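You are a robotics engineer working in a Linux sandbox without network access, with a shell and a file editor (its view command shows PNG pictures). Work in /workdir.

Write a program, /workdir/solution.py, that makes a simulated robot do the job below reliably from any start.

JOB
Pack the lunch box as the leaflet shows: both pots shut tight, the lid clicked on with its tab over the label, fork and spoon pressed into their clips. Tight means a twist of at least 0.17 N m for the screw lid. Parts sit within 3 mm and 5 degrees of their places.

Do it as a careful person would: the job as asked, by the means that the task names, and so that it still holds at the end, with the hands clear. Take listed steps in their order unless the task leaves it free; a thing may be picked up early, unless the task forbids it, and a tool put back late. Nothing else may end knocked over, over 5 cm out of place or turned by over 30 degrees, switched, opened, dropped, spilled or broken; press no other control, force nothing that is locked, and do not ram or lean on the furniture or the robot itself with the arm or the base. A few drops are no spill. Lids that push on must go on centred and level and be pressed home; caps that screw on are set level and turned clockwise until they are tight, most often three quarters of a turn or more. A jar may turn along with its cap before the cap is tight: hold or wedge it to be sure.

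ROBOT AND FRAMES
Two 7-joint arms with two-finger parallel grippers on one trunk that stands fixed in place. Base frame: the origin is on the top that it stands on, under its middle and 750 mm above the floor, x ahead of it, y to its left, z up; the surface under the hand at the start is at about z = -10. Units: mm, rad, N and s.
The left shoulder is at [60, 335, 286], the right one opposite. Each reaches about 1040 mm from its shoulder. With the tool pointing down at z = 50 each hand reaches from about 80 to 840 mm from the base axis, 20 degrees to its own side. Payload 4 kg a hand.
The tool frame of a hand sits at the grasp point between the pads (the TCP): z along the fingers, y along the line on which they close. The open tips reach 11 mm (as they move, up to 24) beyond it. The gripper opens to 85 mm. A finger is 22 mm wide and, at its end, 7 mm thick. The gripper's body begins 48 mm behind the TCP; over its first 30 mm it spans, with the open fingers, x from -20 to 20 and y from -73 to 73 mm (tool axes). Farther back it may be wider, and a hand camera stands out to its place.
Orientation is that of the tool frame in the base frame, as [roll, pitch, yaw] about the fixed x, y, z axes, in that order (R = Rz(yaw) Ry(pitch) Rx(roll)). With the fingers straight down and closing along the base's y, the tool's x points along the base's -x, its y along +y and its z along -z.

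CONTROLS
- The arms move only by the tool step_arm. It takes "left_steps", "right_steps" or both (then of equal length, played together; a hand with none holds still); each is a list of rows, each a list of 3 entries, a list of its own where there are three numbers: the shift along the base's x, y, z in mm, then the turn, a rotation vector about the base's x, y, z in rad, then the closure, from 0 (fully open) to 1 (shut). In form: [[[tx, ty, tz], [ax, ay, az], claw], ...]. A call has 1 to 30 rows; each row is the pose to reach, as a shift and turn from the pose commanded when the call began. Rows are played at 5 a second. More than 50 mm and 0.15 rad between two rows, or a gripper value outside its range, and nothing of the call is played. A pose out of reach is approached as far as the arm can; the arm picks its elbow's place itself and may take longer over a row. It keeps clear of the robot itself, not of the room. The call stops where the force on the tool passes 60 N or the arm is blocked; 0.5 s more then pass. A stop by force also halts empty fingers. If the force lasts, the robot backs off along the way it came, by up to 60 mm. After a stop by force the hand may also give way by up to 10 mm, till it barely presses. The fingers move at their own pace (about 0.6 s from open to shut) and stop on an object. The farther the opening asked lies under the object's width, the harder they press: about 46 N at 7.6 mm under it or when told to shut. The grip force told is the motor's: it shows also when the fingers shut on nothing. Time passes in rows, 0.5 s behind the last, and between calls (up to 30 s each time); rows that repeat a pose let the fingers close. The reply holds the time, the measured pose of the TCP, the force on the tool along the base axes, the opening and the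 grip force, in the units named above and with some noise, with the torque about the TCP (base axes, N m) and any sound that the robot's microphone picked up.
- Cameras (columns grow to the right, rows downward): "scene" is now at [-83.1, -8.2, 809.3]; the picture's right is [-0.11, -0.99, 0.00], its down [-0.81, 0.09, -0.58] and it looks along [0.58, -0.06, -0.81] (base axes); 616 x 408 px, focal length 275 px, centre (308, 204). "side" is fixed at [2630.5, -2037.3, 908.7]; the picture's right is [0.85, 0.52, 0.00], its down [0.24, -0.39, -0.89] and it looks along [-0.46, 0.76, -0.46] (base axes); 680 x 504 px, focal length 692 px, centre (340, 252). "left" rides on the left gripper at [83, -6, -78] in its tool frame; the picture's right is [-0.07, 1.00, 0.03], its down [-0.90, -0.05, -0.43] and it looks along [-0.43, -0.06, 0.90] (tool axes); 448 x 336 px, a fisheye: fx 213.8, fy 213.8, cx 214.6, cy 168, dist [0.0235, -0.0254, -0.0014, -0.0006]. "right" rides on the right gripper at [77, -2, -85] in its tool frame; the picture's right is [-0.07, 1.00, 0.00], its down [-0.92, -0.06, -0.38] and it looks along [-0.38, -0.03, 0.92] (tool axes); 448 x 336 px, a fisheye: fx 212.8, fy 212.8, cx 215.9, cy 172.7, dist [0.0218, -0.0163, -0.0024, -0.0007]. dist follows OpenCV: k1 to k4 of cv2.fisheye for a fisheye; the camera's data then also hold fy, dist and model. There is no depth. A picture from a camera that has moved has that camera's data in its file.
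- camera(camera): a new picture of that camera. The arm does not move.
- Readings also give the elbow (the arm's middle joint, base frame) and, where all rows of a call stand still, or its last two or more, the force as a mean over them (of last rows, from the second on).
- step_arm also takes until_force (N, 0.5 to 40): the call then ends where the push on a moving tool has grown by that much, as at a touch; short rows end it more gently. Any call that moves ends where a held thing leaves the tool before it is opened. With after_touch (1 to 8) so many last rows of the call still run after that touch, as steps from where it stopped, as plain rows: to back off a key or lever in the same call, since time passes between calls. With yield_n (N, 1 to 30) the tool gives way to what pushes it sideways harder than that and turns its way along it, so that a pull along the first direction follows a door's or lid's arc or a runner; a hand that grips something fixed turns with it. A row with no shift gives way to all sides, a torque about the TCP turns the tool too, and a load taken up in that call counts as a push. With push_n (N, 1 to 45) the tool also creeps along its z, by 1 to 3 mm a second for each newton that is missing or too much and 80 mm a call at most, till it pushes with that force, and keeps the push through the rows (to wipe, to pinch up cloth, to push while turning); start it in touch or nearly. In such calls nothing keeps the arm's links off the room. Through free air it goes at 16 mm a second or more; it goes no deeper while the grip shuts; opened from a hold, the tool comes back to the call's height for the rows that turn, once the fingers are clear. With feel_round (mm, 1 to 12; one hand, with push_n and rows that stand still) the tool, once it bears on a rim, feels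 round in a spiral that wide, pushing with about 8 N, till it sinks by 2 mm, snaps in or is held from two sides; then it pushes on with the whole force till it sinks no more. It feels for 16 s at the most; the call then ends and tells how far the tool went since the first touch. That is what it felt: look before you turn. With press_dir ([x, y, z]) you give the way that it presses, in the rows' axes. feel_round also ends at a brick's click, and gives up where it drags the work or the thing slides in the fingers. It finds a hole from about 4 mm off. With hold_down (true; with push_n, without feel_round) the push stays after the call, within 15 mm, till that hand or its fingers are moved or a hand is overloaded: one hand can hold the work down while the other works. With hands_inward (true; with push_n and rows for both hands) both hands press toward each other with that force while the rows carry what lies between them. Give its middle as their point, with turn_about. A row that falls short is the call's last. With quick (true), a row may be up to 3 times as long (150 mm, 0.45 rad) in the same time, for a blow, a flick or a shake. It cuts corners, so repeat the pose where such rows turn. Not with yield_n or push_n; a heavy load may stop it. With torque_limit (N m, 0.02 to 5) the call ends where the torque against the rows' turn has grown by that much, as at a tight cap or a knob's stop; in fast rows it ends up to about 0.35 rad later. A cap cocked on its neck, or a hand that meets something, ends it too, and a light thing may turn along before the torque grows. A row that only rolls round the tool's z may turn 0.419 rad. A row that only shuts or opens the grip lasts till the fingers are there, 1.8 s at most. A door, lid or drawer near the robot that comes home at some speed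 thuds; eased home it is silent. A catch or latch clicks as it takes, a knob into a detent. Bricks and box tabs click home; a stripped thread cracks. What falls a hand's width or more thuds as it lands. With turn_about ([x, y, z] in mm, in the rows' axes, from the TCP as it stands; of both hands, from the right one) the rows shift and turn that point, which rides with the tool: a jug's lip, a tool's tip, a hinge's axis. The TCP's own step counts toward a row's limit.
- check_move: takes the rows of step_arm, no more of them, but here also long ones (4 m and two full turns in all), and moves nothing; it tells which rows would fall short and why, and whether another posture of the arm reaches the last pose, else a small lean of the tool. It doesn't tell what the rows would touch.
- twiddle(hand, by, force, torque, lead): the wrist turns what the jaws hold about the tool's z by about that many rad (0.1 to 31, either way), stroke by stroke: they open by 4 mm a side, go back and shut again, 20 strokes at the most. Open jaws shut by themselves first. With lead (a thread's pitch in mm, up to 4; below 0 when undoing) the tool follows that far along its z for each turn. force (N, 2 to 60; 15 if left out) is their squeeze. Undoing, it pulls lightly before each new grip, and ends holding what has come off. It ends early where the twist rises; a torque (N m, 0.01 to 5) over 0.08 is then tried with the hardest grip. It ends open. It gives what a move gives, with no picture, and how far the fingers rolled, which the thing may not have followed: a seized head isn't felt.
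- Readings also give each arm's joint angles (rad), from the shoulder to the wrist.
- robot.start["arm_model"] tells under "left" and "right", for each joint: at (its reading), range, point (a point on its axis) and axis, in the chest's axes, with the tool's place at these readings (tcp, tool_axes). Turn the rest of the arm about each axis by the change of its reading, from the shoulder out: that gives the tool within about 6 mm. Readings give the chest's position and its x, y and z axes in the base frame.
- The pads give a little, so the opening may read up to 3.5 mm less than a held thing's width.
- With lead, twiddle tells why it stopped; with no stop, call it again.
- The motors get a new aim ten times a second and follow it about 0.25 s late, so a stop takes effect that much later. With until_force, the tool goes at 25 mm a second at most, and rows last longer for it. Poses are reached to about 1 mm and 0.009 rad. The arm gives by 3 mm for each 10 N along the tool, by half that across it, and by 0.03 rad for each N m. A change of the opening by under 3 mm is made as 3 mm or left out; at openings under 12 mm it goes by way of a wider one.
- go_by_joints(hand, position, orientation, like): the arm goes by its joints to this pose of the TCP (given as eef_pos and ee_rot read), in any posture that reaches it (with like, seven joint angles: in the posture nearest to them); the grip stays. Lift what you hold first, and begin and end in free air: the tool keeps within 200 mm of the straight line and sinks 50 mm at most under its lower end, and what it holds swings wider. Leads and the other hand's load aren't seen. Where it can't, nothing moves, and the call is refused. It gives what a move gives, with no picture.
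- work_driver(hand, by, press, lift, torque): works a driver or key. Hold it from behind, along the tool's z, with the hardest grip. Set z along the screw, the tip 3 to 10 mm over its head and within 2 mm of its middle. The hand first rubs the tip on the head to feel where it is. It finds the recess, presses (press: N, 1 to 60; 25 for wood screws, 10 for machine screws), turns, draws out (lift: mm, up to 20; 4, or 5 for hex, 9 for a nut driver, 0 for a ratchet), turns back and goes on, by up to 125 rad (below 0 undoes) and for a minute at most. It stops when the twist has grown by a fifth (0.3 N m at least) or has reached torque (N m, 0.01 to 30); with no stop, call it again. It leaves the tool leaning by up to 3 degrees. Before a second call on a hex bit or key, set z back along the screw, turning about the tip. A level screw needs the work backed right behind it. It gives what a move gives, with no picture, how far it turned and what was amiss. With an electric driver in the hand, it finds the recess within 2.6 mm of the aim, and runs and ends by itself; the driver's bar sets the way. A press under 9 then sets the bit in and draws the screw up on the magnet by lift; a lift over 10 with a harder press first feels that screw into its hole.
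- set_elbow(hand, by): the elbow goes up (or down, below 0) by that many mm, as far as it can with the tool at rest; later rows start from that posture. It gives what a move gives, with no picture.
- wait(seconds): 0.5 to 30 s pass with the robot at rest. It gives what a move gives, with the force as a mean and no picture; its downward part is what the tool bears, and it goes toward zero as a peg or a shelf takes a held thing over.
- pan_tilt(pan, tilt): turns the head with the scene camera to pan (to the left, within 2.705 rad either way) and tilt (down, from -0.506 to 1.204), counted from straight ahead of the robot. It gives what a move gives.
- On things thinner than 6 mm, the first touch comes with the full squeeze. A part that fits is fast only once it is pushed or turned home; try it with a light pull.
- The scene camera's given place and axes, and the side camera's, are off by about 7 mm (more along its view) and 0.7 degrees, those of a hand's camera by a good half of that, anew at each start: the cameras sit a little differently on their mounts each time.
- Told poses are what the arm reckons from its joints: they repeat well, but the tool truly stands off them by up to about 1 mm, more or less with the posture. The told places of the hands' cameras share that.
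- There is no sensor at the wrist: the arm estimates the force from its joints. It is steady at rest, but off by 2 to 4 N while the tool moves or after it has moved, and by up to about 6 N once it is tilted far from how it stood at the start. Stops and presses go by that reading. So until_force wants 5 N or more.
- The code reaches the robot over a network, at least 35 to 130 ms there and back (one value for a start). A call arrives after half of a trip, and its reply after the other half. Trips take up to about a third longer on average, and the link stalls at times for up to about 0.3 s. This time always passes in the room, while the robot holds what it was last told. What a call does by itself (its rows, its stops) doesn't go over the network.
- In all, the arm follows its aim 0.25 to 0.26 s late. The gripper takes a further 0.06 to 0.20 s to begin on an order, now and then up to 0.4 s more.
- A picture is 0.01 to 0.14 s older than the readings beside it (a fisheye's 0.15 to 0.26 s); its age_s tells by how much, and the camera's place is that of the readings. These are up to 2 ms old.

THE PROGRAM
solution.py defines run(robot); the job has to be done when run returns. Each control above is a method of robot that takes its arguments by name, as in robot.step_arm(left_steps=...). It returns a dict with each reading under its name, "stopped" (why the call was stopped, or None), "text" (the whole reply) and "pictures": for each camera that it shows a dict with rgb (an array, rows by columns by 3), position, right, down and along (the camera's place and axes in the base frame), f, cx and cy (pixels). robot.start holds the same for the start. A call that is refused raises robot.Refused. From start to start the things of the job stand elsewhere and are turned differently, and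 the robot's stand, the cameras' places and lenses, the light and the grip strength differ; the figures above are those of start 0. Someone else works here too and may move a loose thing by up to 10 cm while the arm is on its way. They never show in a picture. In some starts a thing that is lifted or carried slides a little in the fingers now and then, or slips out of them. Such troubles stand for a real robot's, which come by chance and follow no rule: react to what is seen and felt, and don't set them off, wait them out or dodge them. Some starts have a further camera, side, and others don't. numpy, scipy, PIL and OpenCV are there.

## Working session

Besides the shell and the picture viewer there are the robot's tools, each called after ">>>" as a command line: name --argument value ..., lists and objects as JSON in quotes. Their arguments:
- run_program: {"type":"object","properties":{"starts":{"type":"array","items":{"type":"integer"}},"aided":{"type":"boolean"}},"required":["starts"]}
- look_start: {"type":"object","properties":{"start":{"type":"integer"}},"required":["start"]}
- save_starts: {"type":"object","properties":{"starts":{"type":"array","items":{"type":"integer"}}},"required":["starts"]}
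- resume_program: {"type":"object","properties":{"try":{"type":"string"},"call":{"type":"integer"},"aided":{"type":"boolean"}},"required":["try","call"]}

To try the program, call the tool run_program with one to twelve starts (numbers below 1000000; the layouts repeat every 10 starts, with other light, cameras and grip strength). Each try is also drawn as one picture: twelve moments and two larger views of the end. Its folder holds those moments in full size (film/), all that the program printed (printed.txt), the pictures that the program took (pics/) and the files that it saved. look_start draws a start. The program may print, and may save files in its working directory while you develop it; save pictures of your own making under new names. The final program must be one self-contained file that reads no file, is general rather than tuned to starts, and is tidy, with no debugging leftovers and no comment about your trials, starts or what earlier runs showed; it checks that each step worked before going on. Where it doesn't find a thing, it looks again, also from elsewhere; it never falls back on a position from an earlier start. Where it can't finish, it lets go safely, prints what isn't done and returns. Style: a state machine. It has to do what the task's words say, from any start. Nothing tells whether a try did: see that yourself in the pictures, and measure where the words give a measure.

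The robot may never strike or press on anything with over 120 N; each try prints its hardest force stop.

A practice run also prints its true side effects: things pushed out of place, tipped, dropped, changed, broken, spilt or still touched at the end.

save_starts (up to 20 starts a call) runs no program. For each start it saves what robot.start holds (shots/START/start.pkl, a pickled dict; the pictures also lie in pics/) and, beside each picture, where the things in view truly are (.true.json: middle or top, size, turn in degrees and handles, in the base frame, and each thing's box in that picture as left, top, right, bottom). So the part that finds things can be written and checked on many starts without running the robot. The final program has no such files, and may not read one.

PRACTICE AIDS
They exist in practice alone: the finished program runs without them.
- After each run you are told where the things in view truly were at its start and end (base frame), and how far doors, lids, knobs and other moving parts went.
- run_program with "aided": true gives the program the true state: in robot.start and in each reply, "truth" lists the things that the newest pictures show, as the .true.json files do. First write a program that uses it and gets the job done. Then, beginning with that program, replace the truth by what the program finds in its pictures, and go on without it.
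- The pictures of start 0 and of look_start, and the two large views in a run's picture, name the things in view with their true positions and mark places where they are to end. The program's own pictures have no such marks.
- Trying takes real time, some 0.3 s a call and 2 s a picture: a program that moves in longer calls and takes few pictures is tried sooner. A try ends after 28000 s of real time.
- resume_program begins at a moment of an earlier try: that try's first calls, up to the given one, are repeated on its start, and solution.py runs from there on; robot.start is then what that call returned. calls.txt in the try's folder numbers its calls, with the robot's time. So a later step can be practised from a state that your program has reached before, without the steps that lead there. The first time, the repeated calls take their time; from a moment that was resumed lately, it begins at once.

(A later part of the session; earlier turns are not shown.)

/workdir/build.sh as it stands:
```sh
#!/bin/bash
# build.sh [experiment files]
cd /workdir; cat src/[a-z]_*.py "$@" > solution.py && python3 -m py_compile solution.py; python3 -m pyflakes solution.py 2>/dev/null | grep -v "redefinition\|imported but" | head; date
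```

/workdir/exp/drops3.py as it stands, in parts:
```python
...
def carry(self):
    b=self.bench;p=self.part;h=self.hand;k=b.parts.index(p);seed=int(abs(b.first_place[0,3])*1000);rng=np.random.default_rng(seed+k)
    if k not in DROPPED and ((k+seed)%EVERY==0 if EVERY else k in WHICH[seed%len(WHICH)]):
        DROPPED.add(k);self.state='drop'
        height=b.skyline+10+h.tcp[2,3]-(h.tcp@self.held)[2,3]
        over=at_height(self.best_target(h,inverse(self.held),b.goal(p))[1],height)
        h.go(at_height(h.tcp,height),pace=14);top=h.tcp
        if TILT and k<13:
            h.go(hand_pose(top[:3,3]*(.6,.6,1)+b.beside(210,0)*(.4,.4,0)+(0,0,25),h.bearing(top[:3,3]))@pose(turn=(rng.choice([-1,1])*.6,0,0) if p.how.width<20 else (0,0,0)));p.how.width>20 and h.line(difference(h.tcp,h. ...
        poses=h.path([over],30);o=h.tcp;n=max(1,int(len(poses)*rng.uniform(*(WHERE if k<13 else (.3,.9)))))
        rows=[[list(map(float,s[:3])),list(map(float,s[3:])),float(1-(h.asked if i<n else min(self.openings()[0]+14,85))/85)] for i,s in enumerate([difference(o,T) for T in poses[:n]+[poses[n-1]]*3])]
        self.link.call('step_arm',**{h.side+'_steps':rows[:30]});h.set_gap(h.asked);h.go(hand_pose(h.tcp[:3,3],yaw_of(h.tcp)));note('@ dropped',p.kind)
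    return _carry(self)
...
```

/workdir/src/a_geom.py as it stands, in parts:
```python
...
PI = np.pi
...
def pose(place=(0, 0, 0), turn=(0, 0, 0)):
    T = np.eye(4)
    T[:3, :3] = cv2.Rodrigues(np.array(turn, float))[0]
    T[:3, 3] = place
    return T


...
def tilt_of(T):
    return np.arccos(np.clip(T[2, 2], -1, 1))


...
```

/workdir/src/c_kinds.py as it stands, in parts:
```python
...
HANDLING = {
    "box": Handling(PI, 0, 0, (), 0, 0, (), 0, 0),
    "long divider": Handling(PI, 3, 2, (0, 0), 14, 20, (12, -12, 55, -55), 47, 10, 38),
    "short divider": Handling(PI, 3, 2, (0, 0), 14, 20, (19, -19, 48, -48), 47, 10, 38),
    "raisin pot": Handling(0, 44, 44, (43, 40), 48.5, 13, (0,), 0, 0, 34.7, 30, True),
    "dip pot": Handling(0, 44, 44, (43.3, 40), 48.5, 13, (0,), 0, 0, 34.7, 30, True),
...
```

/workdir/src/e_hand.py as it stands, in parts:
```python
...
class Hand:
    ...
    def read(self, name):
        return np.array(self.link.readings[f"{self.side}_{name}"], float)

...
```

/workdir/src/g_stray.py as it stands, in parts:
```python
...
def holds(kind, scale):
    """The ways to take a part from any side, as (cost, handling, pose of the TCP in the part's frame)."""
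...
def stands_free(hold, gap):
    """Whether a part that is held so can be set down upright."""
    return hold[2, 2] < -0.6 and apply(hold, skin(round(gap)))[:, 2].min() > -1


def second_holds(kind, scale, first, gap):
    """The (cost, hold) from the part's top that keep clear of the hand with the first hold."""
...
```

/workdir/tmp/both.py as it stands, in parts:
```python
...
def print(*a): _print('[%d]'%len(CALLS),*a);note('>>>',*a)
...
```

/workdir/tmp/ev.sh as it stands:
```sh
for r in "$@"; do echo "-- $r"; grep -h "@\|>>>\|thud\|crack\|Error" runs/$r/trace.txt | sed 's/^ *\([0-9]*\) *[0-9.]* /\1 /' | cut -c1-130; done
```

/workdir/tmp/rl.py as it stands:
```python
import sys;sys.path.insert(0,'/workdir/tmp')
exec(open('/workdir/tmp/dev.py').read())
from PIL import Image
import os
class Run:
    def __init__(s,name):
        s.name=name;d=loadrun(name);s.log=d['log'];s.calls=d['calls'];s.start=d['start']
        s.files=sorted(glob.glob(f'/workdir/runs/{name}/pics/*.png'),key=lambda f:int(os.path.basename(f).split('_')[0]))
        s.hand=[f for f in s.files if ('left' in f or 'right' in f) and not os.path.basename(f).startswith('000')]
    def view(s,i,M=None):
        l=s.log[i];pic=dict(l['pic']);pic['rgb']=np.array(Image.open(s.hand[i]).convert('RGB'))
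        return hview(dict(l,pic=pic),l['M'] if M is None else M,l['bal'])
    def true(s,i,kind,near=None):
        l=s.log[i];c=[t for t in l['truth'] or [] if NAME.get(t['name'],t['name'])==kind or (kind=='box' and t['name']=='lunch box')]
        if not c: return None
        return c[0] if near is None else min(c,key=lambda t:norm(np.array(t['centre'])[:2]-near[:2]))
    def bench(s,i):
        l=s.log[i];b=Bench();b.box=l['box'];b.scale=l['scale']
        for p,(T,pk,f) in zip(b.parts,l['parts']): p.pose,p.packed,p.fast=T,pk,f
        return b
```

>>> resume_program --try "042_start218" --call 1025 --aided true

```text
start 218: the program ran to its end; ended at 1825 s after 140 calls; force stops 0; side effects: none; picture: runs/043_start218/film.png
truly, at the start (base frame, mm): long divider middle [322.0, -49.0, 26.0], turned 96.0 degrees; short divider middle [571.0, -62.0, 26.0], turned 111.0 degrees; short divider middle [560.0, 112.0, 26.0], turned -58.0 degrees; dip pot middle [309.0, 207.0, 24.0], turned -26.0 degrees; raisin pot middle [367.0, 339.0, 24.0], turned 178.0 degrees; baking cup middle [473.0, 166.0, 17.0], turned 98.0 degrees; mini quiche middle [306.0, 142.0, 19.0], turned 104.0 degrees; baking cup middle [461.0, 251.0, 17.0], turned 98.0 degrees; mini quiche middle [547.0, 263.0, 19.0], turned 153.0 degrees; clementine middle [316.0, 297.0, 26.0], turned 167.0 degrees; ice pack middle [445.0, 342.0, 19.0], turned -15.0 degrees; snap lid middle [409.0, 150.0, 12.0], turned -44.0 degrees; screw lid middle [372.0, 240.0, 12.0], turned -3.0 degrees; lunch box lid middle [437.0, -264.0, 21.0], turned -86.0 degrees; lunch fork middle [567.0, -257.0, 18.0], turned 98.0 degrees; lunch spoon middle [618.0, -266.0, 18.0], turned 112.0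 degrees
truly, at the end (base frame, mm): long divider middle [452.0, -14.0, 30.0], turned 98.0 degrees; short divider middle [457.0, -49.0, 30.0], turned 8.0 degrees; short divider middle [448.0, 22.0, 30.0], turned 8.0 degrees; dip pot middle [425.0, -90.0, 28.0], turned -41.0 degrees; raisin pot middle [499.0, -80.0, 28.0], turned -70.0 degrees; baking cup middle [416.0, -19.0, 21.0], turned 172.0 degrees; mini quiche middle [416.0, -19.0, 26.0], turned 44.0 degrees; baking cup middle [489.0, -9.0, 21.0], turned 64.0 degrees; mini quiche middle [488.0, -9.0, 26.0], turned 32.0 degrees; clementine middle [404.0, 52.0, 30.0], turned 170.0 degrees; ice pack middle [479.0, 63.0, 23.0], turned -83.0 degrees; snap lid middle [425.0, -90.0, 43.0], turned -45.0 degrees; screw lid middle [499.0, -80.0, 43.0], turned 1.0 degrees; lunch box lid middle [456.0, -13.0, 66.0], turned 98.0 degrees; lunch fork middle [497.0, -9.0, 72.0], turned 98.0 degrees; lunch spoon middle [408.0, -22.0, 72.0], turned 98.0 degrees
[140] The lunch box is packed.
```

```bash
cd /workdir && cat runs/043_start218/trace.txt | cut -c1-170; grep -n -B12 -A6 "NUDGE: the screw" runs/042_start220/trace.txt | cut -c1-190;  grep -B9 -A3 "stops 9 mm" runs/042_start214/trace.txt | cut -c1-190
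```

```text
  18 1615.1 take_stock [('spoon', '')]
  18 1615.1 == SEARCH spoon
  34 1650.3 @ found spoon [-15.  67.  62.] axis [ 0.9 -0.4  0. ] true-est [ 4.2 -1.1 -3.4] yaw -0.9 tilt 90 astray
  34 1650.3 search left m 20 51 69 69 49 52 49
  42 1667.2    in hand 0.93 [-1.1 -0.4  3.2  0.  -3.4 -0.6] 0.81 [ 0.6 -0.9  2.9  0.  -3.7 -0.4] true-est [-0.7 -4.8  3.7] yaw 0.2 tilt 90 gap 7.6
  42 1667.2 retrieve left m 93 81
  58 1702.7 hand_over right 
  67 1719.8 set_back right 
  67 1719.8 == SEARCH spoon
  83 1744.8 @ found spoon [-273. -130.   11.] axis [ 0. -0.  1.] true-est [-0.1 -0.7  0.4] yaw -0.4 tilt 0 
  83 1744.8 search right m 92 86 86 86 86 46 47
  83 1744.8 == LOCATE spoon
  87 1750.5 locate right m 96 18 true-est [-0.3  0.4 -0.2] yaw -0.6 tilt 0 gap 85.2 0.0 w 1.9
  98 1761.8 grasp right m 98 true-est [-0.3  0.4 -0.2] yaw -0.6 tilt 0 gap 11.6 36.7 w 1.9
 101 1767.4    in hand 0.98 [-0.4  0.2 -0.6  0.   0.9  0.3] 0.89 [-0.8  0.3  0.   0.   0.8  0.4] true-est [-0.5  1.1 -0.2] yaw -0.2 tilt 0 gap 11.6
 102 1770.0 carry right m 98 89 81 81 81 37 81
 110 1778.4    met at 2.0 [ 0. -0.]
 112 1780.1 seat -> RELEASE d [-0.12  0.73  1.21] push 7.6 w 1.0 yaw -0
 121 1792.8 check right m 87 82 72 70 70 sho[-0.2 -1.5]0.1 sho[ 0.3 -3.9]0.2 bak[-1.   1.4] qui[ 0.6 -1.1] qui[ 1.8 -0.4] box[-0.4 -0.1]-0.0 spo[-0.1 -0.1]0.9 true-est [-
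 121 1792.8 == PRESS spoon
 133 1809.6    !  heard: snap
 133 1809.6    excess -0.40 push 25.6 [ 0.13 -0.18  0.21]
 134 1811.4 press right m 84 84 72 68 72 69
 139 1820.5 check right m 87 87 73 73 72 sho[-0.2 -1.5]0.1 sho[ 0.3 -3.9]0.2 bak[-1.   1.4] qui[ 0.6 -1.1] qui[ 1.8 -0.4] box[-0.4 -0.1]-0.0 spo[0.2 0.3]0.7 true-est [-0.
 139 1820.5 == FINISH spoon
 140 1825.2 >>> The lunch box is packed.
 140 1825.2 finish right 
58- 313  488.8    excess 2.75 push 14.5 [0.07 0.24 0.1 ]
59- 328  511.0    excess 2.55 push 12.9 [ 0.11 -0.02  0.04]
60- 329  517.9    excess 0.67 push 11.4 [0.26 0.22 0.12]
61- 343  539.0    excess 0.67 push 13.8 [0.12 0.05 0.13]
62- 344  545.9    excess 0.47 push 11.7 [0.34 0.2  0.14]
63- 345  547.4 screw right m 79 78 79 41 78 98 95 78 78 78 49 78 96
64- 364  576.6    ! stopped in row 7 (right hand): the held thing left the tool; the commanded pose is now the measured one 
65- 373  587.4    ! stopped in row 2 (right hand): the torque grew by the amount asked; the commanded pose is now the measured one 
66- 382  598.5    ! stopped in row 2 (right hand): the torque grew by the amount asked; the commanded pose is now the measured one 
67- 383  600.0 tighten right m 88 88 98 92
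68- 389  608.9 check right m 96 87 79 79 79 rai[ 3.5 -0.3] scr[0. 0.] 
69- 389  608.9 == NUDGE screw lid
70: 391  614.3 >>> NUDGE: the screw lid is not where it was put
71- 391  614.3 recover right 
72- 408  645.3 take_stock [('screw lid', '')]
73- 408  645.3 == NUDGE screw lid
74- 419  676.4 nudge right m 81 75 64 56 63 89 83
75- 425  685.1 check right m 92 86 84 rai[-0.2  0.2] scr[0. 0.] 
76- 425  685.1 == LOCATE snap lid
 687 1054.8 locate right m 86 86 93 93  gap 85.3 0.0 w -1.5
 698 1066.3 grasp right m 52  gap 13.5 43.7 w -1.5
 702 1074.7    in hand 0.55 [-12.5   0.7   0.3   0.   -0.1  -0.4] 0.55 [-12.1   0.1   0.5   0.   -0.1  -0.1]  gap 13.5
 703 1076.3 carry right m 55 55
 713 1086.5    met at 4.5 [0. 0.]
 720 1093.7    met at 4.3 [ 0. -1.]
 727 1100.7    met at 4.2 [0. 1.]
 734 1107.8    met at 4.5 [ 0. -2.]
 738 1112.6    met at 4.2 [0. 2.]
 740 1114.8 >>> SEAT: the box lid stops 9 mm over its place
 749 1132.0 recover right 
 767 1165.8 take_stock [('box lid', '')]
 767 1165.8 == LOCATE box lid
```

```bash
cd /workdir && cat tmp/dev.py | head -20; cat > tmp/holes.py <<'E'
import glob
exec(''.join(open(f).read() for f in sorted(glob.glob('/workdir/src/[a-z]_*.py'))))
sc=1.02
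for kind in HANDLING:
    if kind=='box': continue
    H=list(holds(kind,sc));cache={}
    def ok(i):
        if i not in cache:
            _,how,hold=H[i];gap=how.held*sc
            cache[i]=bool(how.soft or stands_free(hold,gap) or any(second_holds(kind,sc,hold,gap)))
        return cache[i]
    bad=[]
    for tilt in range(0,181,30):
        for az in ((0,45,90) if HANDLING[kind].period else (0,)):
            R=pose(turn=np.radians(tilt)*np.array([np.cos(np.radians(az)),np.sin(np.radians(az)),0]))
            c=sorted((PI-tilt_of(R@h[2]),i) for i,h in enumerate(H))
            l=next((l for l,i in c[:150] if l<0.95 and ok(i)),None)
            if l is None or l>0.6: bad.append((tilt,az,l and round(l,2)))
    print(kind,len(H),bad,flush=True)
E
timeout 550 python3 tmp/holes.py
```

```text
import glob as _g
for _f in sorted(_g.glob('/workdir/src/[a-y]_*.py')): exec(compile(open(_f).read(),_f,'exec'))
import pickle, json, glob, sys, time
from geo import mont, save
np.set_printoptions(precision=2,suppress=True,linewidth=200)
def draw(view,bodies,fit=None,size=400,pad=12,full=False):
    pts=[]
    for c,b in bodies:
        i,j,t=view.outline(b);pts.append(view.project(b[i]*(1-t)+b[j]*t))
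    A=np.vstack(pts) if pts else np.zeros((1,2));H,W=view.clear.shape
    lo=np.clip(A.min(0)-pad,0,[W-20,H-20]).astype(int);hi=np.clip(A.max(0)+pad,lo+20,[W,H]).astype(int)
    if full: lo=np.array([0,0]);hi=np.array([W,H])
    k=size/max(hi-lo)
    im=cv2.resize(np.uint8(np.clip(view.rgb*(0.6+0.4*view.clear[...,None]),0,1)*255)[lo[1]:hi[1],lo[0]:hi[0]],None,fx=k,fy=k,interpolation=cv2.INTER_CUBIC)
    f=lambda p:tuple(int(a) for a in np.round((p-lo+.5)*k-.5))
    if fit:
        for pr in fit.pairs:
            if pr[0] is view:
                for e in pr[5]: cv2.circle(im,f(e),1,(0,0,0),-1)
    for p in A: cv2.circle(im,f(p),1 if size>300 else 0,(255,0,255),-1)
long divider 192 [(60, 45, np.float64(0.91)), (90, 45, np.float64(0.79)), (120, 45, np.float64(0.91))]
short divider 192 [(60, 45, np.float64(0.91)), (90, 45, np.float64(0.79)), (120, 45, np.float64(0.91))]
raisin pot 2304 []
dip pot 2304 []
screw lid 2496 []
snap lid 2496 []
baking cup 2304 []
quiche 2304 []
clementine 2304 []
ice pack 96 [(60, 45, np.float64(0.91)), (90, 45, np.float64(0.79)), (120, 45, np.float64(0.91))]
box lid 96 [(60, 0, None), (60, 45, np.float64(0.91)), (90, 0, None), (90, 45, np.float64(0.79)), (120, 0, None), (120, 45, np.float64(0.91))]
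fork 192 [(60, 45, np.float64(0.91)), (90, 45, np.float64(0.79)), (120, 45, np.float64(0.91))]
spoon 192 [(60, 45, np.float64(0.91)), (90, 45, np.float64(0.79)), (120, 45, np.float64(0.91))]
```

```bash
cd /workdir && sed -i 's/^EVERY=0;.*/EVERY=3;WHICH=[];TILT=0;WHERE=(.45,1.0)/; s/(WHERE if k<13 else (.3,.9))/(WHERE if k<13 else (.3,1.))/' exp/drops3.py && tail -1 exp/drops3.py && ./build.sh exp/log.py exp/drops3.py
```

```text
EVERY=3;WHICH=[];TILT=0;WHERE=(.45,1.0)
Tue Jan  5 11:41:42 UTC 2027
```

>>> run_program --starts '[300,301,302,303,304,305,306,307]' --aided true

```text
start 300: the program ran to its end; ended at 1893 s after 990 calls; force stops 0; side effects: none; picture: runs/044_start300/film.png
truly, at the start (base frame, mm): long divider middle [362.0, -115.0, 21.0], turned -71.0 degrees; short divider middle [607.0, -219.0, 21.0], turned 76.0 degrees; short divider middle [596.0, -10.0, 21.0], turned -85.0 degrees; dip pot middle [364.0, 30.0, 19.0], turned 94.0 degrees; raisin pot middle [422.0, 194.0, 19.0], turned -100.0 degrees; baking cup middle [517.0, 42.0, 13.0], turned 94.0 degrees; mini quiche middle [580.0, 109.0, 15.0], turned -102.0 degrees; baking cup middle [511.0, 125.0, 13.0], turned 94.0 degrees; mini quiche middle [368.0, 103.0, 15.0], turned -149.0 degrees; clementine middle [483.0, 206.0, 21.0], turned 29.0 degrees; ice pack middle [349.0, 205.0, 14.0], turned -12.0 degrees; snap lid middle [422.0, 49.0, 7.0], turned -153.0 degrees; screw lid middle [438.0, 110.0, 7.0], turned 60.0 degrees; lunch box lid middle [460.0, -374.0, 16.0], turned -86.0 degrees; lunch fork middle [574.0, -383.0, 13.0], turned -76.0 degrees; lunch spoon middle [628.0, -373.0, 13.0], turned 94.0 degrees
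truly, at the end (base frame, mm): long divider middle [485.0, -128.0, 25.0], turned -86.0 degrees; short divider middle [483.0, -94.0, 25.0], turned 5.0 degrees; short divider middle [488.0, -163.0, 25.0], turned -176.0 degrees; dip pot middle [454.0, -201.0, 23.0], turned 95.0 degrees; raisin pot middle [527.0, -198.0, 23.0], turned -85.0 degrees; baking cup middle [517.0, 42.0, 13.0], turned 94.0 degrees; mini quiche middle [581.0, 109.0, 15.0], turned -102.0 degrees; baking cup middle [511.0, 125.0, 13.0], turned 94.0 degrees; mini quiche middle [368.0, 103.0, 15.0], turned -149.0 degrees; clementine middle [483.0, 206.0, 21.0], turned 29.0 degrees; ice pack middle [349.0, 205.0, 14.0], turned -12.0 degrees; snap lid middle [422.0, 49.0, 7.0], turned -153.0 degrees; screw lid middle [515.0, -172.0, 30.0], turned 6.0 degrees; lunch box lid middle [460.0, -373.0, 16.0], turned -86.0 degrees; lunch fork middle [574.0, -383.0, 13.0], turned -76.0 degrees; lunch spoon middle [628.0, -373.0, 13.0], turned 94.0 degrees

start 301: the program ran to its end; ended at 962 s after 521 calls; force stops 0; side effects: none; picture: runs/044_start301/film.png
truly, at the start (base frame, mm): long divider middle [314.0, -135.0, 26.0], turned -54.0 degrees; short divider middle [583.0, -63.0, 26.0], turned -68.0 degrees; short divider middle [479.0, 80.0, 26.0], turned -54.0 degrees; dip pot middle [161.0, 144.0, 25.0], turned 31.0 degrees; raisin pot middle [184.0, 85.0, 25.0], turned 28.0 degrees; baking cup middle [370.0, 102.0, 18.0], turned 126.0 degrees; mini quiche middle [227.0, 186.0, 20.0], turned 112.0 degrees; baking cup middle [320.0, 171.0, 18.0], turned 126.0 degrees; mini quiche middle [270.0, 228.0, 20.0], turned 17.0 degrees; clementine middle [245.0,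 -6.0, 26.0], turned 142.0 degrees; ice pack middle [393.0, 197.0, 19.0], turned 163.0 degrees; snap lid middle [246.0, 125.0, 13.0], turned -72.0 degrees; screw lid middle [292.0, 52.0, 13.0], turned 145.0 degrees; lunch box lid middle [546.0, -304.0, 21.0], turned -69.0 degrees; lunch fork middle [640.0, -204.0, 18.0], turned 122.0 degrees; lunch spoon middle [687.0, -196.0, 18.0], turned 126.0 degrees
truly, at the end (base frame, mm): long divider middle [435.0, -65.0, 30.0], turned 126.0 degrees; short divider middle [414.0, -37.0, 30.0], turned -144.0 degrees; short divider middle [455.0, -94.0, 30.0], turned 36.0 degrees; dip pot middle [161.0, 144.0, 25.0], turned 31.0 degrees; raisin pot middle [504.0, -86.0, 32.0], turned -139.0 degrees; baking cup middle [370.0, 102.0, 18.0], turned 126.0 degrees; mini quiche middle [227.0, 186.0, 20.0], turned 112.0 degrees; baking cup middle [320.0, 171.0, 18.0], turned 126.0 degrees; mini quiche middle [270.0, 228.0, 20.0], turned 17.0 degrees; clementine middle [245.0, -6.0, 26.0], turned 142.0 degrees; ice pack middle [393.0, 197.0, 19.0], turned 163.0 degrees; snap lid middle [246.0, 125.0, 13.0], turned -72.0 degrees; screw lid middle [292.0, 52.0, 13.0], turned 145.0 degrees; lunch box lid middle [546.0, -304.0, 21.0], turned -69.0 degrees; lunch fork middle [640.0, -204.0, 18.0], turned 122.0 degrees; lunch spoon middle [687.0, -196.0, 18.0], turned 126.0 degrees

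start 302: the program ran to its end; ended at 2458 s after 1442 calls; force stops 0; side effects: none; picture: runs/044_start302/film.png
truly, at the start (base frame, mm): long divider middle [341.0, -109.0, 22.0], turned -71.0 degrees; short divider middle [592.0, -179.0, 22.0], turned 114.0 degrees; short divider middle [578.0, -9.0, 22.0], turned 118.0 degrees; dip pot middle [311.0, 111.0, 21.0], turned -128.0 degrees; raisin pot middle [321.0, 51.0, 21.0], turned -65.0 degrees; baking cup middle [496.0, 61.0, 14.0], turned 95.0 degrees; mini quiche middle [566.0, 134.0, 16.0], turned 3.0 degrees; baking cup middle [488.0, 145.0, 14.0], turned 95.0 degrees; mini quiche middle [302.0, 204.0, 16.0], turned -97.0 degrees; clementine middle [458.0, 246.0, 23.0], turned -159.0 degrees; ice pack middle [392.0, 232.0, 16.0], turned -60.0 degrees; snap lid middle [401.0, 39.0, 9.0], turned 89.0 degrees; screw lid middle [399.0, 124.0, 9.0], turned 136.0 degrees; lunch box lid middle [450.0, -381.0, 18.0], turned -94.0 degrees; lunch fork middle [569.0, -360.0, 14.0], turned -85.0 degrees; lunch spoon middle [609.0, -347.0, 15.0], turned 84.0 degrees
truly, at the end (base frame, mm): long divider middle [450.0, -112.0, 26.0], turned -82.0 degrees; short divider middle [445.0, -77.0, 26.0], turned 8.0 degrees; short divider middle [455.0, -147.0, 26.0], turned -172.0 degrees; dip pot middle [423.0, -186.0, 25.0], turned -97.0 degrees; raisin pot middle [496.0, -177.0, 25.0], turned 38.0 degrees; baking cup middle [413.0, -116.0, 18.0], turned 62.0 degrees; mini quiche middle [486.0, -105.0, 23.0], turned -72.0 degrees; baking cup middle [486.0, -106.0, 18.0], turned 11.0 degrees; mini quiche middle [413.0, -117.0, 23.0], turned -134.0 degrees; clementine middle [403.0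, -46.0, 27.0], turned 171.0 degrees; ice pack middle [477.0, -37.0, 19.0], turned -82.0 degrees; snap lid middle [423.0, -186.0, 40.0], turned -30.0 degrees; screw lid middle [496.0, -177.0, 40.0], turned 156.0 degrees; lunch box lid middle [454.0, -111.0, 62.0], turned 98.0 degrees; lunch fork middle [494.0, -106.0, 67.0], turned 98.0 degrees; lunch spoon middle [407.0, -120.0, 68.0], turned 98.0 degrees

start 303: the program ran to its end; ended at 2826 s after 1498 calls; force stops 0; side effects: none; picture: runs/044_start303/film.png
truly, at the start (base frame, mm): long divider middle [348.0, -66.0, 23.0], turned -87.0 degrees; short divider middle [604.0, -157.0, 23.0], turned 109.0 degrees; short divider middle [592.0, 25.0, 23.0], turned 117.0 degrees; dip pot middle [433.0, 273.0, 21.0], turned 133.0 degrees; raisin pot middle [517.0, 298.0, 21.0], turned 26.0 degrees; baking cup middle [512.0, 119.0, 14.0], turned 93.0 degrees; mini quiche middle [360.0, 193.0, 16.0], turned -42.0 degrees; baking cup middle [508.0, 206.0, 14.0], turned 93.0 degrees; mini quiche middle [351.0, 127.0, 16.0], turned 63.0 degrees; clementine middle [349.0, 278.0, 23.0], turned 179.0 degrees; ice pack middle [586.0, 210.0, 16.0], turned 54.0 degrees; snap lid middle [444.0, 188.0, 9.0], turned -160.0 degrees; screw lid middle [414.0, 100.0, 9.0], turned -90.0 degrees; lunch box lid middle [436.0, -345.0, 18.0], turned -91.0 degrees; lunch fork middle [552.0, -339.0, 14.0], turned -95.0 degrees; lunch spoon middle [614.0, -332.0, 15.0], turned 84.0 degrees
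truly, at the end (base frame, mm): long divider middle [485.0, -12.0, 27.0], turned -83.0 degrees; short divider middle [489.0, -49.0, 27.0], turned -173.0 degrees; short divider middle [481.0, 25.0, 27.0], turned -173.0 degrees; dip pot middle [456.0, -90.0, 25.0], turned 101.0 degrees; raisin pot middle [531.0, -81.0, 25.0], turned 50.0 degrees; baking cup middle [445.0, -16.0, 18.0], turned 27.0 degrees; mini quiche middle [525.0, -6.0, 23.0], turned 32.0 degrees; baking cup middle [524.0, -8.0, 18.0], turned 108.0 degrees; mini quiche middle [446.0, -16.0, 23.0], turned 4.0 degrees; clementine middle [349.0, 278.0, 23.0], turned 179.0 degrees; ice pack middle [581.0, 153.0, 30.0], turned -5.0 degrees; snap lid middle [456.0, -90.0, 41.0], turned -175.0 degrees; screw lid middle [531.0, -81.0, 41.0], turned -43.0 degrees; lunch box lid middle [436.0, -345.0, 18.0], turned -91.0 degrees; lunch fork middle [552.0, -339.0, 14.0], turned -95.0 degrees; lunch spoon middle [614.0, -332.0, 15.0], turned 84.0 degrees

start 304: the program ran to its end; ended at 728 s after 373 calls; force stops 0; side effects: none; picture: runs/044_start304/film.png
truly, at the start (base frame, mm): long divider middle [338.0, -110.0, 23.0], turned -79.0 degrees; short divider middle [590.0, -157.0, 23.0], turned 66.0 degrees; short divider middle [577.0, 19.0, 23.0], turned 78.0 degrees; dip pot middle [302.0, 222.0, 21.0], turned -1.0 degrees; raisin pot middle [316.0, 160.0, 21.0], turned 21.0 degrees; baking cup middle [491.0, 91.0, 14.0], turned 98.0 degrees; mini quiche middle [409.0, 247.0, 16.0], turned 137.0 degrees; baking cup middle [480.0, 175.0, 14.0], turned 98.0 degrees; mini quiche middle [469.0, 259.0, 16.0], turned 179.0 degrees; clementine middle [327.0, 92.0,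 23.0], turned -62.0 degrees; ice pack middle [553.0, 169.0, 16.0], turned -121.0 degrees; snap lid middle [407.0, 176.0, 9.0], turned -25.0 degrees; screw lid middle [425.0, 71.0, 9.0], turned 131.0 degrees; lunch box lid middle [453.0, -332.0, 18.0], turned -87.0 degrees; lunch fork middle [572.0, -330.0, 15.0], turned -89.0 degrees; lunch spoon middle [629.0, -323.0, 15.0], turned 98.0 degrees
truly, at the end (base frame, mm): long divider middle [468.0, -85.0, 27.0], turned -82.0 degrees; short divider middle [305.0, -77.0, 1.0], turned -82.0 degrees; short divider middle [577.0, 19.0, 23.0], turned 78.0 degrees; dip pot middle [303.0, 222.0, 21.0], turned -1.0 degrees; raisin pot middle [316.0, 160.0, 21.0], turned 21.0 degrees; baking cup middle [492.0, 91.0, 14.0], turned 98.0 degrees; mini quiche middle [409.0, 247.0, 16.0], turned 137.0 degrees; baking cup middle [480.0, 175.0, 14.0], turned 98.0 degrees; mini quiche middle [469.0, 259.0, 16.0], turned 179.0 degrees; clementine middle [327.0, 92.0, 23.0], turned -62.0 degrees; ice pack middle [553.0, 169.0, 16.0], turned -121.0 degrees; snap lid middle [407.0, 176.0, 9.0], turned -25.0 degrees; screw lid middle [425.0, 71.0, 9.0], turned 131.0 degrees; lunch box lid middle [453.0, -332.0, 18.0], turned -87.0 degrees; lunch fork middle [572.0, -330.0, 15.0], turned -89.0 degrees; lunch spoon middle [629.0, -323.0, 15.0], turned 98.0 degrees

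start 305: the program ran to its end; ended at 1176 s after 619 calls; force stops 0; side effects: none; picture: runs/044_start305/film.png
truly, at the start (base frame, mm): long divider middle [327.0, -14.0, 25.0], turned -82.0 degrees; short divider middle [582.0, -90.0, 25.0], turned -59.0 degrees; short divider middle [570.0, 102.0, 25.0], turned -78.0 degrees; dip pot middle [424.0, 354.0, 23.0], turned 171.0 degrees; raisin pot middle [363.0, 317.0, 23.0], turned 3.0 degrees; baking cup middle [468.0, 180.0, 16.0], turned 98.0 degrees; mini quiche middle [300.0, 311.0, 18.0], turned 127.0 degrees; baking cup middle [456.0, 264.0, 16.0], turned 98.0 degrees; mini quiche middle [312.0, 137.0, 18.0], turned -159.0 degrees; clementine middle [308.0, 227.0, 25.0], turned -172.0 degrees; ice pack middle [529.0, 264.0, 18.0], turned 5.0 degrees; snap lid middle [382.0, 243.0, 11.0], turned 167.0 degrees; screw lid middle [403.0, 163.0, 11.0], turned -8.0 degrees; lunch box lid middle [439.0, -279.0, 20.0], turned -80.0 degrees; lunch fork middle [568.0, -249.0, 16.0], turned -70.0 degrees; lunch spoon middle [605.0, -246.0, 17.0], turned 102.0 degrees
truly, at the end (base frame, mm): long divider middle [449.0, 6.0, 29.0], turned -86.0 degrees; short divider middle [447.0, 41.0, 29.0], turned 4.0 degrees; short divider middle [335.0, 288.0, 25.0], turned -12.0 degrees; dip pot middle [424.0, 354.0, 23.0], turned 171.0 degrees; raisin pot middle [360.0, 307.0, 23.0], turned -38.0 degrees; baking cup middle [468.0, 180.0, 16.0], turned 98.0 degrees; mini quiche middle [294.0, 333.0, 18.0], turned 130.0 degrees; baking cup middle [456.0, 264.0, 16.0], turned 98.0 degrees; mini quiche middle [312.0, 137.0, 18.0], turned -159.0 degrees; clementine middle [308.0, 227.0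, 25.0], turned -172.0 degrees; ice pack middle [529.0, 264.0, 18.0], turned 5.0 degrees; snap lid middle [382.0, 243.0, 11.0], turned 167.0 degrees; screw lid middle [403.0, 163.0, 11.0], turned -8.0 degrees; lunch box lid middle [439.0, -279.0, 20.0], turned -80.0 degrees; lunch fork middle [568.0, -249.0, 16.0], turned -70.0 degrees; lunch spoon middle [605.0, -246.0, 17.0], turned 102.0 degrees

start 306: the program ran to its end; ended at 2129 s after 1274 calls; force stops 0; side effects: none; picture: runs/044_start306/film.png
truly, at the start (base frame, mm): long divider middle [342.0, -123.0, 21.0], turned -53.0 degrees; short divider middle [559.0, -59.0, 21.0], turned 116.0 degrees; short divider middle [480.0, 109.0, 21.0], turned -50.0 degrees; dip pot middle [229.0, 200.0, 19.0], turned -152.0 degrees; raisin pot middle [187.0, 75.0, 19.0], turned 43.0 degrees; baking cup middle [371.0, 108.0, 13.0], turned 127.0 degrees; mini quiche middle [165.0, 157.0, 15.0], turned -122.0 degrees; baking cup middle [321.0, 175.0, 13.0], turned 127.0 degrees; mini quiche middle [394.0, 210.0, 15.0], turned -152.0 degrees; clementine middle [239.0, -7.0, 21.0], turned -141.0 degrees; ice pack middle [266.0, 253.0, 14.0], turned -38.0 degrees; snap lid middle [272.0, 122.0, 8.0], turned -16.0 degrees; screw lid middle [303.0, 43.0, 8.0], turned 31.0 degrees; lunch box lid middle [564.0, -274.0, 16.0], turned 133.0 degrees; lunch fork middle [649.0, -208.0, 13.0], turned 127.0 degrees; lunch spoon middle [700.0, -176.0, 13.0], turned 124.0 degrees
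truly, at the end (base frame, mm): long divider middle [442.0, -69.0, 25.0], turned -51.0 degrees; short divider middle [420.0, -41.0, 25.0], turned 40.0 degrees; short divider middle [464.0, -95.0, 25.0], turned -140.0 degrees; dip pot middle [459.0, -145.0, 23.0], turned 19.0 degrees; raisin pot middle [513.0, -99.0, 23.0], turned 78.0 degrees; baking cup middle [414.0, -93.0, 16.0], turned 163.0 degrees; mini quiche middle [413.0, -93.0, 21.0], turned -173.0 degrees; baking cup middle [471.0, -45.0, 16.0], turned -17.0 degrees; mini quiche middle [471.0, -45.0, 21.0], turned 148.0 degrees; clementine middle [369.0, -37.0, 25.0], turned -110.0 degrees; ice pack middle [425.0, 8.0, 18.0], turned 130.0 degrees; snap lid middle [459.0, -145.0, 38.0], turned 11.0 degrees; screw lid middle [513.0, -99.0, 38.0], turned -13.0 degrees; lunch box lid middle [445.0, -66.0, 60.0], turned 129.0 degrees; lunch fork middle [477.0, -42.0, 65.0], turned 129.0 degrees; lunch spoon middle [410.0, -98.0, 65.0], turned 129.0 degrees

start 307: the program ran to its end; ended at 2537 s after 1376 calls; force stops 0; side effects: lb quiche1 broken; lb cup1 was dropped, not set down; picture: runs/044_start307/film.png
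truly, at the start (base frame, mm): long divider middle [332.0, -60.0, 25.0], turned -86.0 degrees; short divider middle [600.0, -119.0, 25.0], turned -73.0 degrees; short divider middle [584.0, 47.0, 25.0], turned -58.0 degrees; dip pot middle [354.0, 110.0, 24.0], turned 37.0 degrees; raisin pot middle [459.0, 330.0, 24.0], turned 132.0 degrees; baking cup middle [493.0, 146.0, 17.0], turned 96.0 degrees; mini quiche middle [571.0, 245.0, 19.0], turned -143.0 degrees; baking cup middle [484.0, 232.0, 17.0], turned 96.0 degrees; mini quiche middle [319.0, 308.0, 19.0], turned 173.0 degrees; clementine middle [319.0, 234.0, 26.0], turned -167.0 degrees; ice pack middle [397.0, 321.0, 18.0], turned 103.0 degrees; snap lid middle [428.0, 133.0, 11.0], turned 33.0 degrees; screw lid middle [418.0, 201.0, 11.0], turned 175.0 degrees; lunch box lid middle [445.0, -287.0, 20.0], turned 86.0 degrees; lunch fork middle [582.0, -279.0, 17.0], turned -83.0 degrees; lunch spoon middle [620.0, -280.0, 17.0], turned 96.0 degrees
truly, at the end (base frame, mm): long divider middle [371.0, 75.0, 37.0], turned -125.0 degrees; short divider middle [350.0, 45.0, 39.0], turned 145.0 degrees; short divider middle [393.0, 105.0, 49.0], turned -35.0 degrees; dip pot middle [303.0, 26.0, 40.0], turned 73.0 degrees; raisin pot middle [359.0, -17.0, 41.0], turned -141.0 degrees; baking cup middle [548.0, 130.0, 24.0], turned 11.0 degrees; mini quiche middle [566.0, 256.0, 16.0], turned -135.0 degrees; baking cup middle [419.0, 75.0, 31.0], turned 1.0 degrees; mini quiche middle [319.0, 308.0, 19.0], turned 173.0 degrees; clementine middle [319.0, 234.0, 26.0], turned -167.0 degrees; ice pack middle [397.0, 321.0, 18.0], turned 103.0 degrees; snap lid middle [304.0, 27.0, 56.0], turned -111.0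 degrees; screw lid middle [360.0, -16.0, 56.0], turned -54.0 degrees; lunch box lid middle [450.0, -287.0, 20.0], turned 85.0 degrees; lunch fork middle [582.0, -279.0, 17.0], turned -84.0 degrees; lunch spoon middle [620.0, -280.0, 17.0], turned 96.0 degrees
```

```bash
cd /workdir && bash tmp/ev.sh 044_start30{0,1,3,4,5,7} | cut -c1-100
```

```text
-- 044_start300
161 @ dropped short divider
164 >>> CARRY: the short divider has slipped from the fingers
197 @ found short divider [31. -4. 45.] tilt 90 true 90 e0 astray 
197 @ plan right w 38.0 lean 7 askew 90
248 @ found short divider [ 19. 135.  13.] tilt 50 true 52 e1 astray 
248 @ plan left w 3 lean 50 askew 0
250 >>> RETRIEVE: the left arm was stopped: stopped in row 5 (left hand): the arm was blocked (hand 
286 @ found short divider [ 19. 135.   8.] tilt 91 true 90 e1 astray 
286 @ plan right w 38.0 lean 4 askew 90
339 @ found short divider [ 111. -120.   20.] tilt 0 true 0 e0  
468 @ dropped screw lid
471 >>> CARRY: the screw lid has slipped from the fingers
557 >>> SEARCH: the screw lid is not in sight
641 >>> SEARCH: the screw lid is not in sight
722 >>> SEARCH: the screw lid is not in sight
806 >>> SEARCH: the screw lid is not in sight
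890 >>> SEARCH: the screw lid is not in sight
972 @ found screw lid [-159. -185.  -22.] tilt 18 true 90 e201 astray 
972 @ plan right w 48 lean 18 askew 0
990 >>> Not done: screw lid, snap lid, baking cup, baking cup, quiche, quiche, ice pack, clementine,
-- 044_start301
75 @ dropped long divider
78 >>> CARRY: the long divider has slipped from the fingers
113 @ found long divider [-1. 12. 24.] tilt 0 true 0 e0 astray 
113 @ plan right w 3 lean 0 askew 0
153 @ found long divider [ 13. 138.  20.] tilt 0 true 0 e1  
287 @ dropped raisin pot
290 >>> CARRY: the raisin pot has slipped from the fingers
324 @ found raisin pot [-74. -48.  26.] tilt 83 true 84 e1 astray 
324 @ plan right w 44 lean 19 askew 89
362 @ found raisin pot [-69. -44.  26.] tilt 82 true 83 e2 astray 
362 @ plan right w 44 lean 14 askew 74
397 @ found raisin pot [-63. -43.  26.] tilt 83 true 84 e1 astray 
397 @ plan left w 44 lean 15 askew 89
434 @ found raisin pot [-61. -44.  26.] tilt 83 true 83 e1 astray 
434 @ plan left w 44 lean 24 askew 89
469 @ found raisin pot [-59. -43.  26.] tilt 82 true 83 e2 astray 
469 @ plan right w 44 lean 19 askew 89
503 @ found raisin pot [-58. -44.  26.] tilt 83 true 84 e2 astray 
503 @ plan right w 44 lean 21 askew 90
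521 >>> Not done: raisin pot, dip pot, screw lid, snap lid, baking cup, baking cup, quiche, quiche, 
-- 044_start303
157 @ dropped short divider
200 >>> SEAT: the short divider stops 41 mm over its place
240 @ found short divider [  36. -126.   10.] tilt 72 true 73 e1 astray 
240 @ plan left w 38.0 lean 17 askew 90
277 @ found short divider [  34. -130.    9.] tilt 88 true 88 e1 astray 
277 @ plan right w 38.0 lean 5 askew 90
327 @ found short divider [-37. 142.  21.] tilt 0 true 0 e1  
404 @ found raisin pot [304. -69.  19.] tilt 0 true 0 e1  
468 >>> CARRY: the dip pot has slipped from the fingers
509 @ found dip pot [308. -50.  18.] tilt 0 true 0 e1  
560 @ dropped screw lid
563 >>> CARRY: the screw lid has slipped from the fingers
634 @ found screw lid [-66. -34.  43.] tilt 22 true 24 e1 astray 
634 @ plan right w 48 lean 7 askew 30
672 @ found screw lid [-158. -101.    6.] tilt 0 true 0 e1  
937 @ dropped baking cup
940 >>> CARRY: the baking cup has slipped from the fingers
974 @ found baking cup [-9. 44. 15.] tilt 0 true 0 e1  packed
1125 @ dropped ice pack
1128 >>> CARRY: the ice pack has slipped from the fingers
1164 @ found ice pack [ 150. -117.   27.] tilt 89 true 90 e1 astray 
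1164 @ plan left w 51 lean 0 askew 90
1180 >>> HAND_OVER: the left arm fell short by 67 mm
1223 @ found ice pack [ 150. -117.   27.] tilt 89 true 90 e1 astray 
1223 @ plan left w 24.4 lean 0 askew 90
1235 >>> HAND_OVER: the right arm fell short by 67 mm
1278 @ found ice pack [ 151. -117.   27.] tilt 89 true 90 e1 astray 
1278 @ plan left w 24.4 lean 0 askew 90
1292 >>> HAND_OVER: the right arm fell short by 58 mm
1338 @ found ice pack [ 150. -117.   27.] tilt 89 true 90 e1 astray 
1338 @ plan left w 51 lean 0 askew 90
1354 >>> HAND_OVER: the left arm fell short by 66 mm
1398 @ found ice pack [ 150. -117.   27.] tilt 89 true 90 e0 astray 
1398 @ plan left w 24.4 lean 0 askew 90
1412 >>> HAND_OVER: the right arm fell short by 62 mm
1457 @ found ice pack [ 151. -115.   27.] tilt 89 true 90 e1 astray 
1457 @ plan left w 51 lean 0 askew 90
1470 >>> HAND_OVER: the left arm fell short by 59 mm
1498 >>> Not done: ice pack, clementine, box lid, fork, spoon
-- 044_start304
116 @ dropped short divider
119 >>> CARRY: the short divider has slipped from the fingers
153 @ found short divider [-33.  -6.  45.] tilt 89 true 90 e2 astray 
153 @ plan right w 38.0 lean 7 askew 90
204 @ found short divider [-12. 163.  -4.] tilt 112 true 110 e2 astray 
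204 @ plan left w 38.0 lean 22 askew 90
239 @ found short divider [ -1. 160.  -3.] tilt 113 true 112 e1 astray 
239 @ plan left w 38.0 lean 23 askew 90
275 @ found short divider [  7. 160.  -3.] tilt 113 true 112 e1 astray 
275 @ plan left w 38.0 lean 23 askew 90
315 @ found short divider [ 14. 160.  -3.] tilt 113 true 112 e1 astray 
315 @ plan left w 38.0 lean 23 askew 90
354 @ found short divider [ 21. 160.  -3.] tilt 113 true 112 e1 astray 
354 @ plan left w 38.0 lean 23 askew 90
373 >>> Not done: short divider, short divider, raisin pot, dip pot, screw lid, snap lid, baking cup
-- 044_start305
80 @ dropped long divider
83 >>> CARRY: the long divider has slipped from the fingers
117 @ found long divider [-0. 57. 56.] tilt 4 true 5 e0 astray 
117 @ plan right w 3 lean 4 askew 0
154 @ found long divider [  0. 119.  20.] tilt 0 true 0 e0  
240 >>> CARRY: the short divider has slipped from the fingers
274 @ found short divider [-109. -123.   20.] tilt 0 true 0 e1  
328 @ dropped raisin pot
331 >>> CARRY: the raisin pot has slipped from the fingers
420 @ found raisin pot [-10. -26.  23.] tilt 0 true 0 e1 astray 
420 @ plan left w 44 lean 0 askew 0
465 @ found raisin pot [309.  44.  19.] tilt 0 true 0 e1  
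493 >>> SEAT: the raisin pot stops 39 mm over its place
541 @ found raisin pot [302.  69.  18.] tilt 0 true 0 e1  
565 >>> SEAT: the raisin pot stops 36 mm over its place
618 @ found raisin pot [307.  68.  18.] tilt 0 true 0 e0  
619 >>> Not done: raisin pot, dip pot, screw lid, snap lid, baking cup, baking cup, quiche, quiche, 
-- 044_start307
153 @ dropped short divider
156 >>> CARRY: the short divider has slipped from the fingers
191 @ found short divider [ 26. -27.  49.] tilt 92 true 93 e1 astray 
191 @ plan left w 38.0 lean 7 askew 90
240 @ found short divider [ -99. -126.   20.] tilt 0 true 0 e1  
376 @ dropped screw lid
379 >>> CARRY: the screw lid has slipped from the fingers
465 @ found screw lid [-45. -37.  30.] tilt 88 true 90 e1 astray 
465 @ plan left w 11.2 lean 8 askew 90
511 @ found screw lid [150.  98.   8.] tilt 179 true 180 e2 astray 
511 @ plan left w 48 lean 0 askew 180
566 @ found screw lid [151.  98.   7.] tilt 1 true 0 e1  
813 @ dropped baking cup
816 >>> CARRY: the baking cup has slipped from the fingers
851 @ found baking cup [21. 31. 27.] tilt 81 true 82 e2 astray 
851 @ plan right w 53 lean 16 askew 90
900 @ found baking cup [ 189. -109.   51.] tilt 153 true 16 e97 astray 
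900 @ plan left w 53 lean 3 askew 150
931    !  heard: thud, thud, thud stops so far: 1
1027 @ found baking cup [ 21. -36.  28.] tilt 5 true 9 e5 astray 
1027 @ plan right w 53 lean 9 askew 15
1039 >>> RETRIEVE: the baking cup has slipped from the fingers
1060 >>> TAKE_STOCK: the box is not where it was
1081 >>> TAKE_STOCK: the box is not where it was
1139 @ found box lid [-246. -280.   14.] tilt 0 true 0 e4  
1156 @ found fork [-153. -386.   13.] tilt 2 true 0 e1  
1172 @ found spoon [-132. -417.   13.] tilt 1 true 0 e1  
1188 @ found baking cup [ 3. 40. 25.] tilt 179 true 176 e3 astray 
1188 @ plan right w 53 lean 15 askew 165
1274 >>> SEARCH: the box is not where it was
1308 @ found fork [-169. -375.   13.] tilt 0 true 0 e1  
1324 @ found spoon [-149. -407.   12.] tilt 0 true 0 e1  
1340 @ found baking cup [-100. -315.   14.] tilt 177 true 180 e3 astray 
1340 @ plan right w 53 lean 2 askew 180
1376 >>> Not done: baking cup, quiche, quiche, ice pack, clementine, box lid, fork, spoon
```

```bash
cd /workdir && Q=1 python3 tmp/calls.py 044_start303 1172 1181 | cut -c1-230;  Q=1 python3 tmp/calls.py 044_start303 1230 1236 | cut -c1-230; cat tmp/calls.py
```

```text
1172 2119.1 l [582.  152.2  98.8] lean [-0.2  0.2] F [-2.6  0.6  0.6] T [0.27 0.56 0.22] g 53.6 17.7 q [ 0.1  0.8 -0.4  1.4  0.4  1.   1. ] n 7  
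1173 2121.6 l [581.9 152.  224.4] lean [-0.2  0.2] F [-1.9 -1.   1.3] T [0.05 0.48 0.06] g 53.6 17.4 q [ 0.1  0.7 -0.5  1.2  0.3  1.3  1.1] n 9  
1174 cam ('retrieve', 'ice pack', ([582.0, 152.0, 195.0], -3.0, 90))
1175 2125.3 r [ 516.7 -121.   452.8] lean [  0.4 -40.9] F [1.8 0.1 0.1] T [ 0.01 -0.11 -0.11] g 68.4 0.1 q [-0.4  0.4 -0.6  1.3 -0.6  1.4 -0.1] n 11  
1176 2128.6 l [554.9 112.9 304.7] lean [-18.5   0.6] F [-0.9 -0.8  1.7] T [-0.1   0.32  0.03] g 53.6 17.5 q [ 0.4  0.9 -0.1  0.5  0.   2.1 -0.2] n 21  
1177 2131.9 l [538.   39.9 304.4] lean [-24.5  10.4] F [ 2.3 -4.1  1.8] T [-0.79 -0.2  -0.02] g 53.6 17.1 q [ 0.2  0.7 -0.3  0.9 -0.3  1.6 -0.9] n 12  
1178 2134.3 l [557.   66.6 366.1] lean [-24.5  10.3] F [ 1.1 -4.   2.1] T [-0.87 -0.03  0.33] g 53.6 16.8 q [ 0.2  0.8 -0.3  0.7 -0.3  1.8 -1. ] n 9  
1179 2136.8 r [ 515.  -171.8  501.7] lean [  0.4 -40.9] F [1.5 2.  0.8] T [ 0.19 -0.22 -0.1 ] g 68.4 0.1 q [-0.5  0.4 -0.6  1.1 -0.6  1.6 -0.1] n 9  
1180 2139.4 r [ 559.7 -500.8  284.6] lean [-0.3 -0.1] F [ 0.6 -1.4  1. ] T [-0.32 -0.1  -0.14] g 68.4 0.1 q [-0.4  0.6 -0.2  1.2  0.1  1.4 -0.1] n 10  
1181 2144.3 l [582.3 152.1 127.5] lean [-0.1 -0.2] F [-2.6 -0.8  1. ] T [-0.07  0.34 -0.01] g 53.6 17.0 q [ 0.   0.8 -0.6  1.4  0.4  1.1  1. ] n 21  
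1230 2246.7 l [581.7 151.8 105.4] lean [ 0.3 -0.1] F [-0.1 -0.7  3.8] T [-0.1   0.06  0.1 ] g 26.0 21.2 q [ 0.1  0.8 -0.4  1.4  0.3  1.  -0.5] n 7  
1231 2249.3 l [581.8 151.7 224.6] lean [ 0.2 -0.1] F [-0.8  0.3  2. ] T [0.04 0.14 0.37] g 26.0 21.4 q [ 0.1  0.7 -0.4  1.2  0.3  1.3 -0.5] n 9  
1232 cam ('retrieve', 'ice pack', ([583.0, 151.0, 188.0], -3.0, 90))
1233 2252.2 r [ 564.8 -306.3  369.3] lean [-21.6   0.4] F [ 0.2 -0.8 -0.5] T [-0.3   0.12  0.  ] g 68.4 0.1 q [-0.2  0.8 -0.4  0.6 -0.   2.1 -0.9] n 13  
1234 2254.6 l [581.4 151.6 294.7] lean [ 0.3 -0.1] F [-0.9 -3.6  1.9] T [-0.59  0.3   0.25] g 26.0 21.1 q [ 0.1  0.6 -0.4  1.1  0.3  1.5 -0.4] n 9  
1235 2255.9 r [ 564.8 -308.   372.5] lean [-21.4   0. ] F [ 0.8 -1.1 -0.1] T [-0.33  0.09 -0.06] g 68.4 0.1 q [-0.2  0.8 -0.4  0.6  0.   2.  -0.9] n 9  
1236 2259.6 l [581.8 152.3  76.4] lean [ 0.2 -0.1] F [ 1.8 -1.6  1.7] T [-0.32 -0.18 -0.1 ] g 26.0 21.0 q [ 0.1  0.8 -0.4  1.4  0.3  0.9 -0.5] n 15  
exec(open('/workdir/tmp/rl.py').read())
R=Run(sys.argv[1])
for n in range(int(sys.argv[2]),int(sys.argv[3])+1):
    c=R.calls[n-1];T=c['tcp'];Rm=T[:3,:3]
    if c['control']=='camera':
        l=[l for l in R.log if l['n']==n];s=''
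        if l and l[0]['part'] is not None:
            l=l[0];k=Bench().parts[l['part']].kind;t=R.true(R.log.index(l) if 0 else [x['n'] for x in R.log].index(n),k,T[:3,3]);s=(l['state'],k,t and (t['centre'],t['yaw'],t['tilt']))
        print(n,'cam',s);continue
    print(n,'%.1f'%c['t'],c['side'][0],T[:3,3].round(1),'lean',np.degrees(Rm.T@UP)[:2].round(1),'F',(Rm.T@c['F']).round(1),'T',(Rm.T@c['T']).round(2),'g',c['gap'],c['ff'],'q',c['q'].round(1) if os.environ.get('Q') else '','n',c['n'],*c['opts'].values(),(c['stopped'] or '')[11:60],' '.join(e for e in c['extra'] if 'heard' in e))
```

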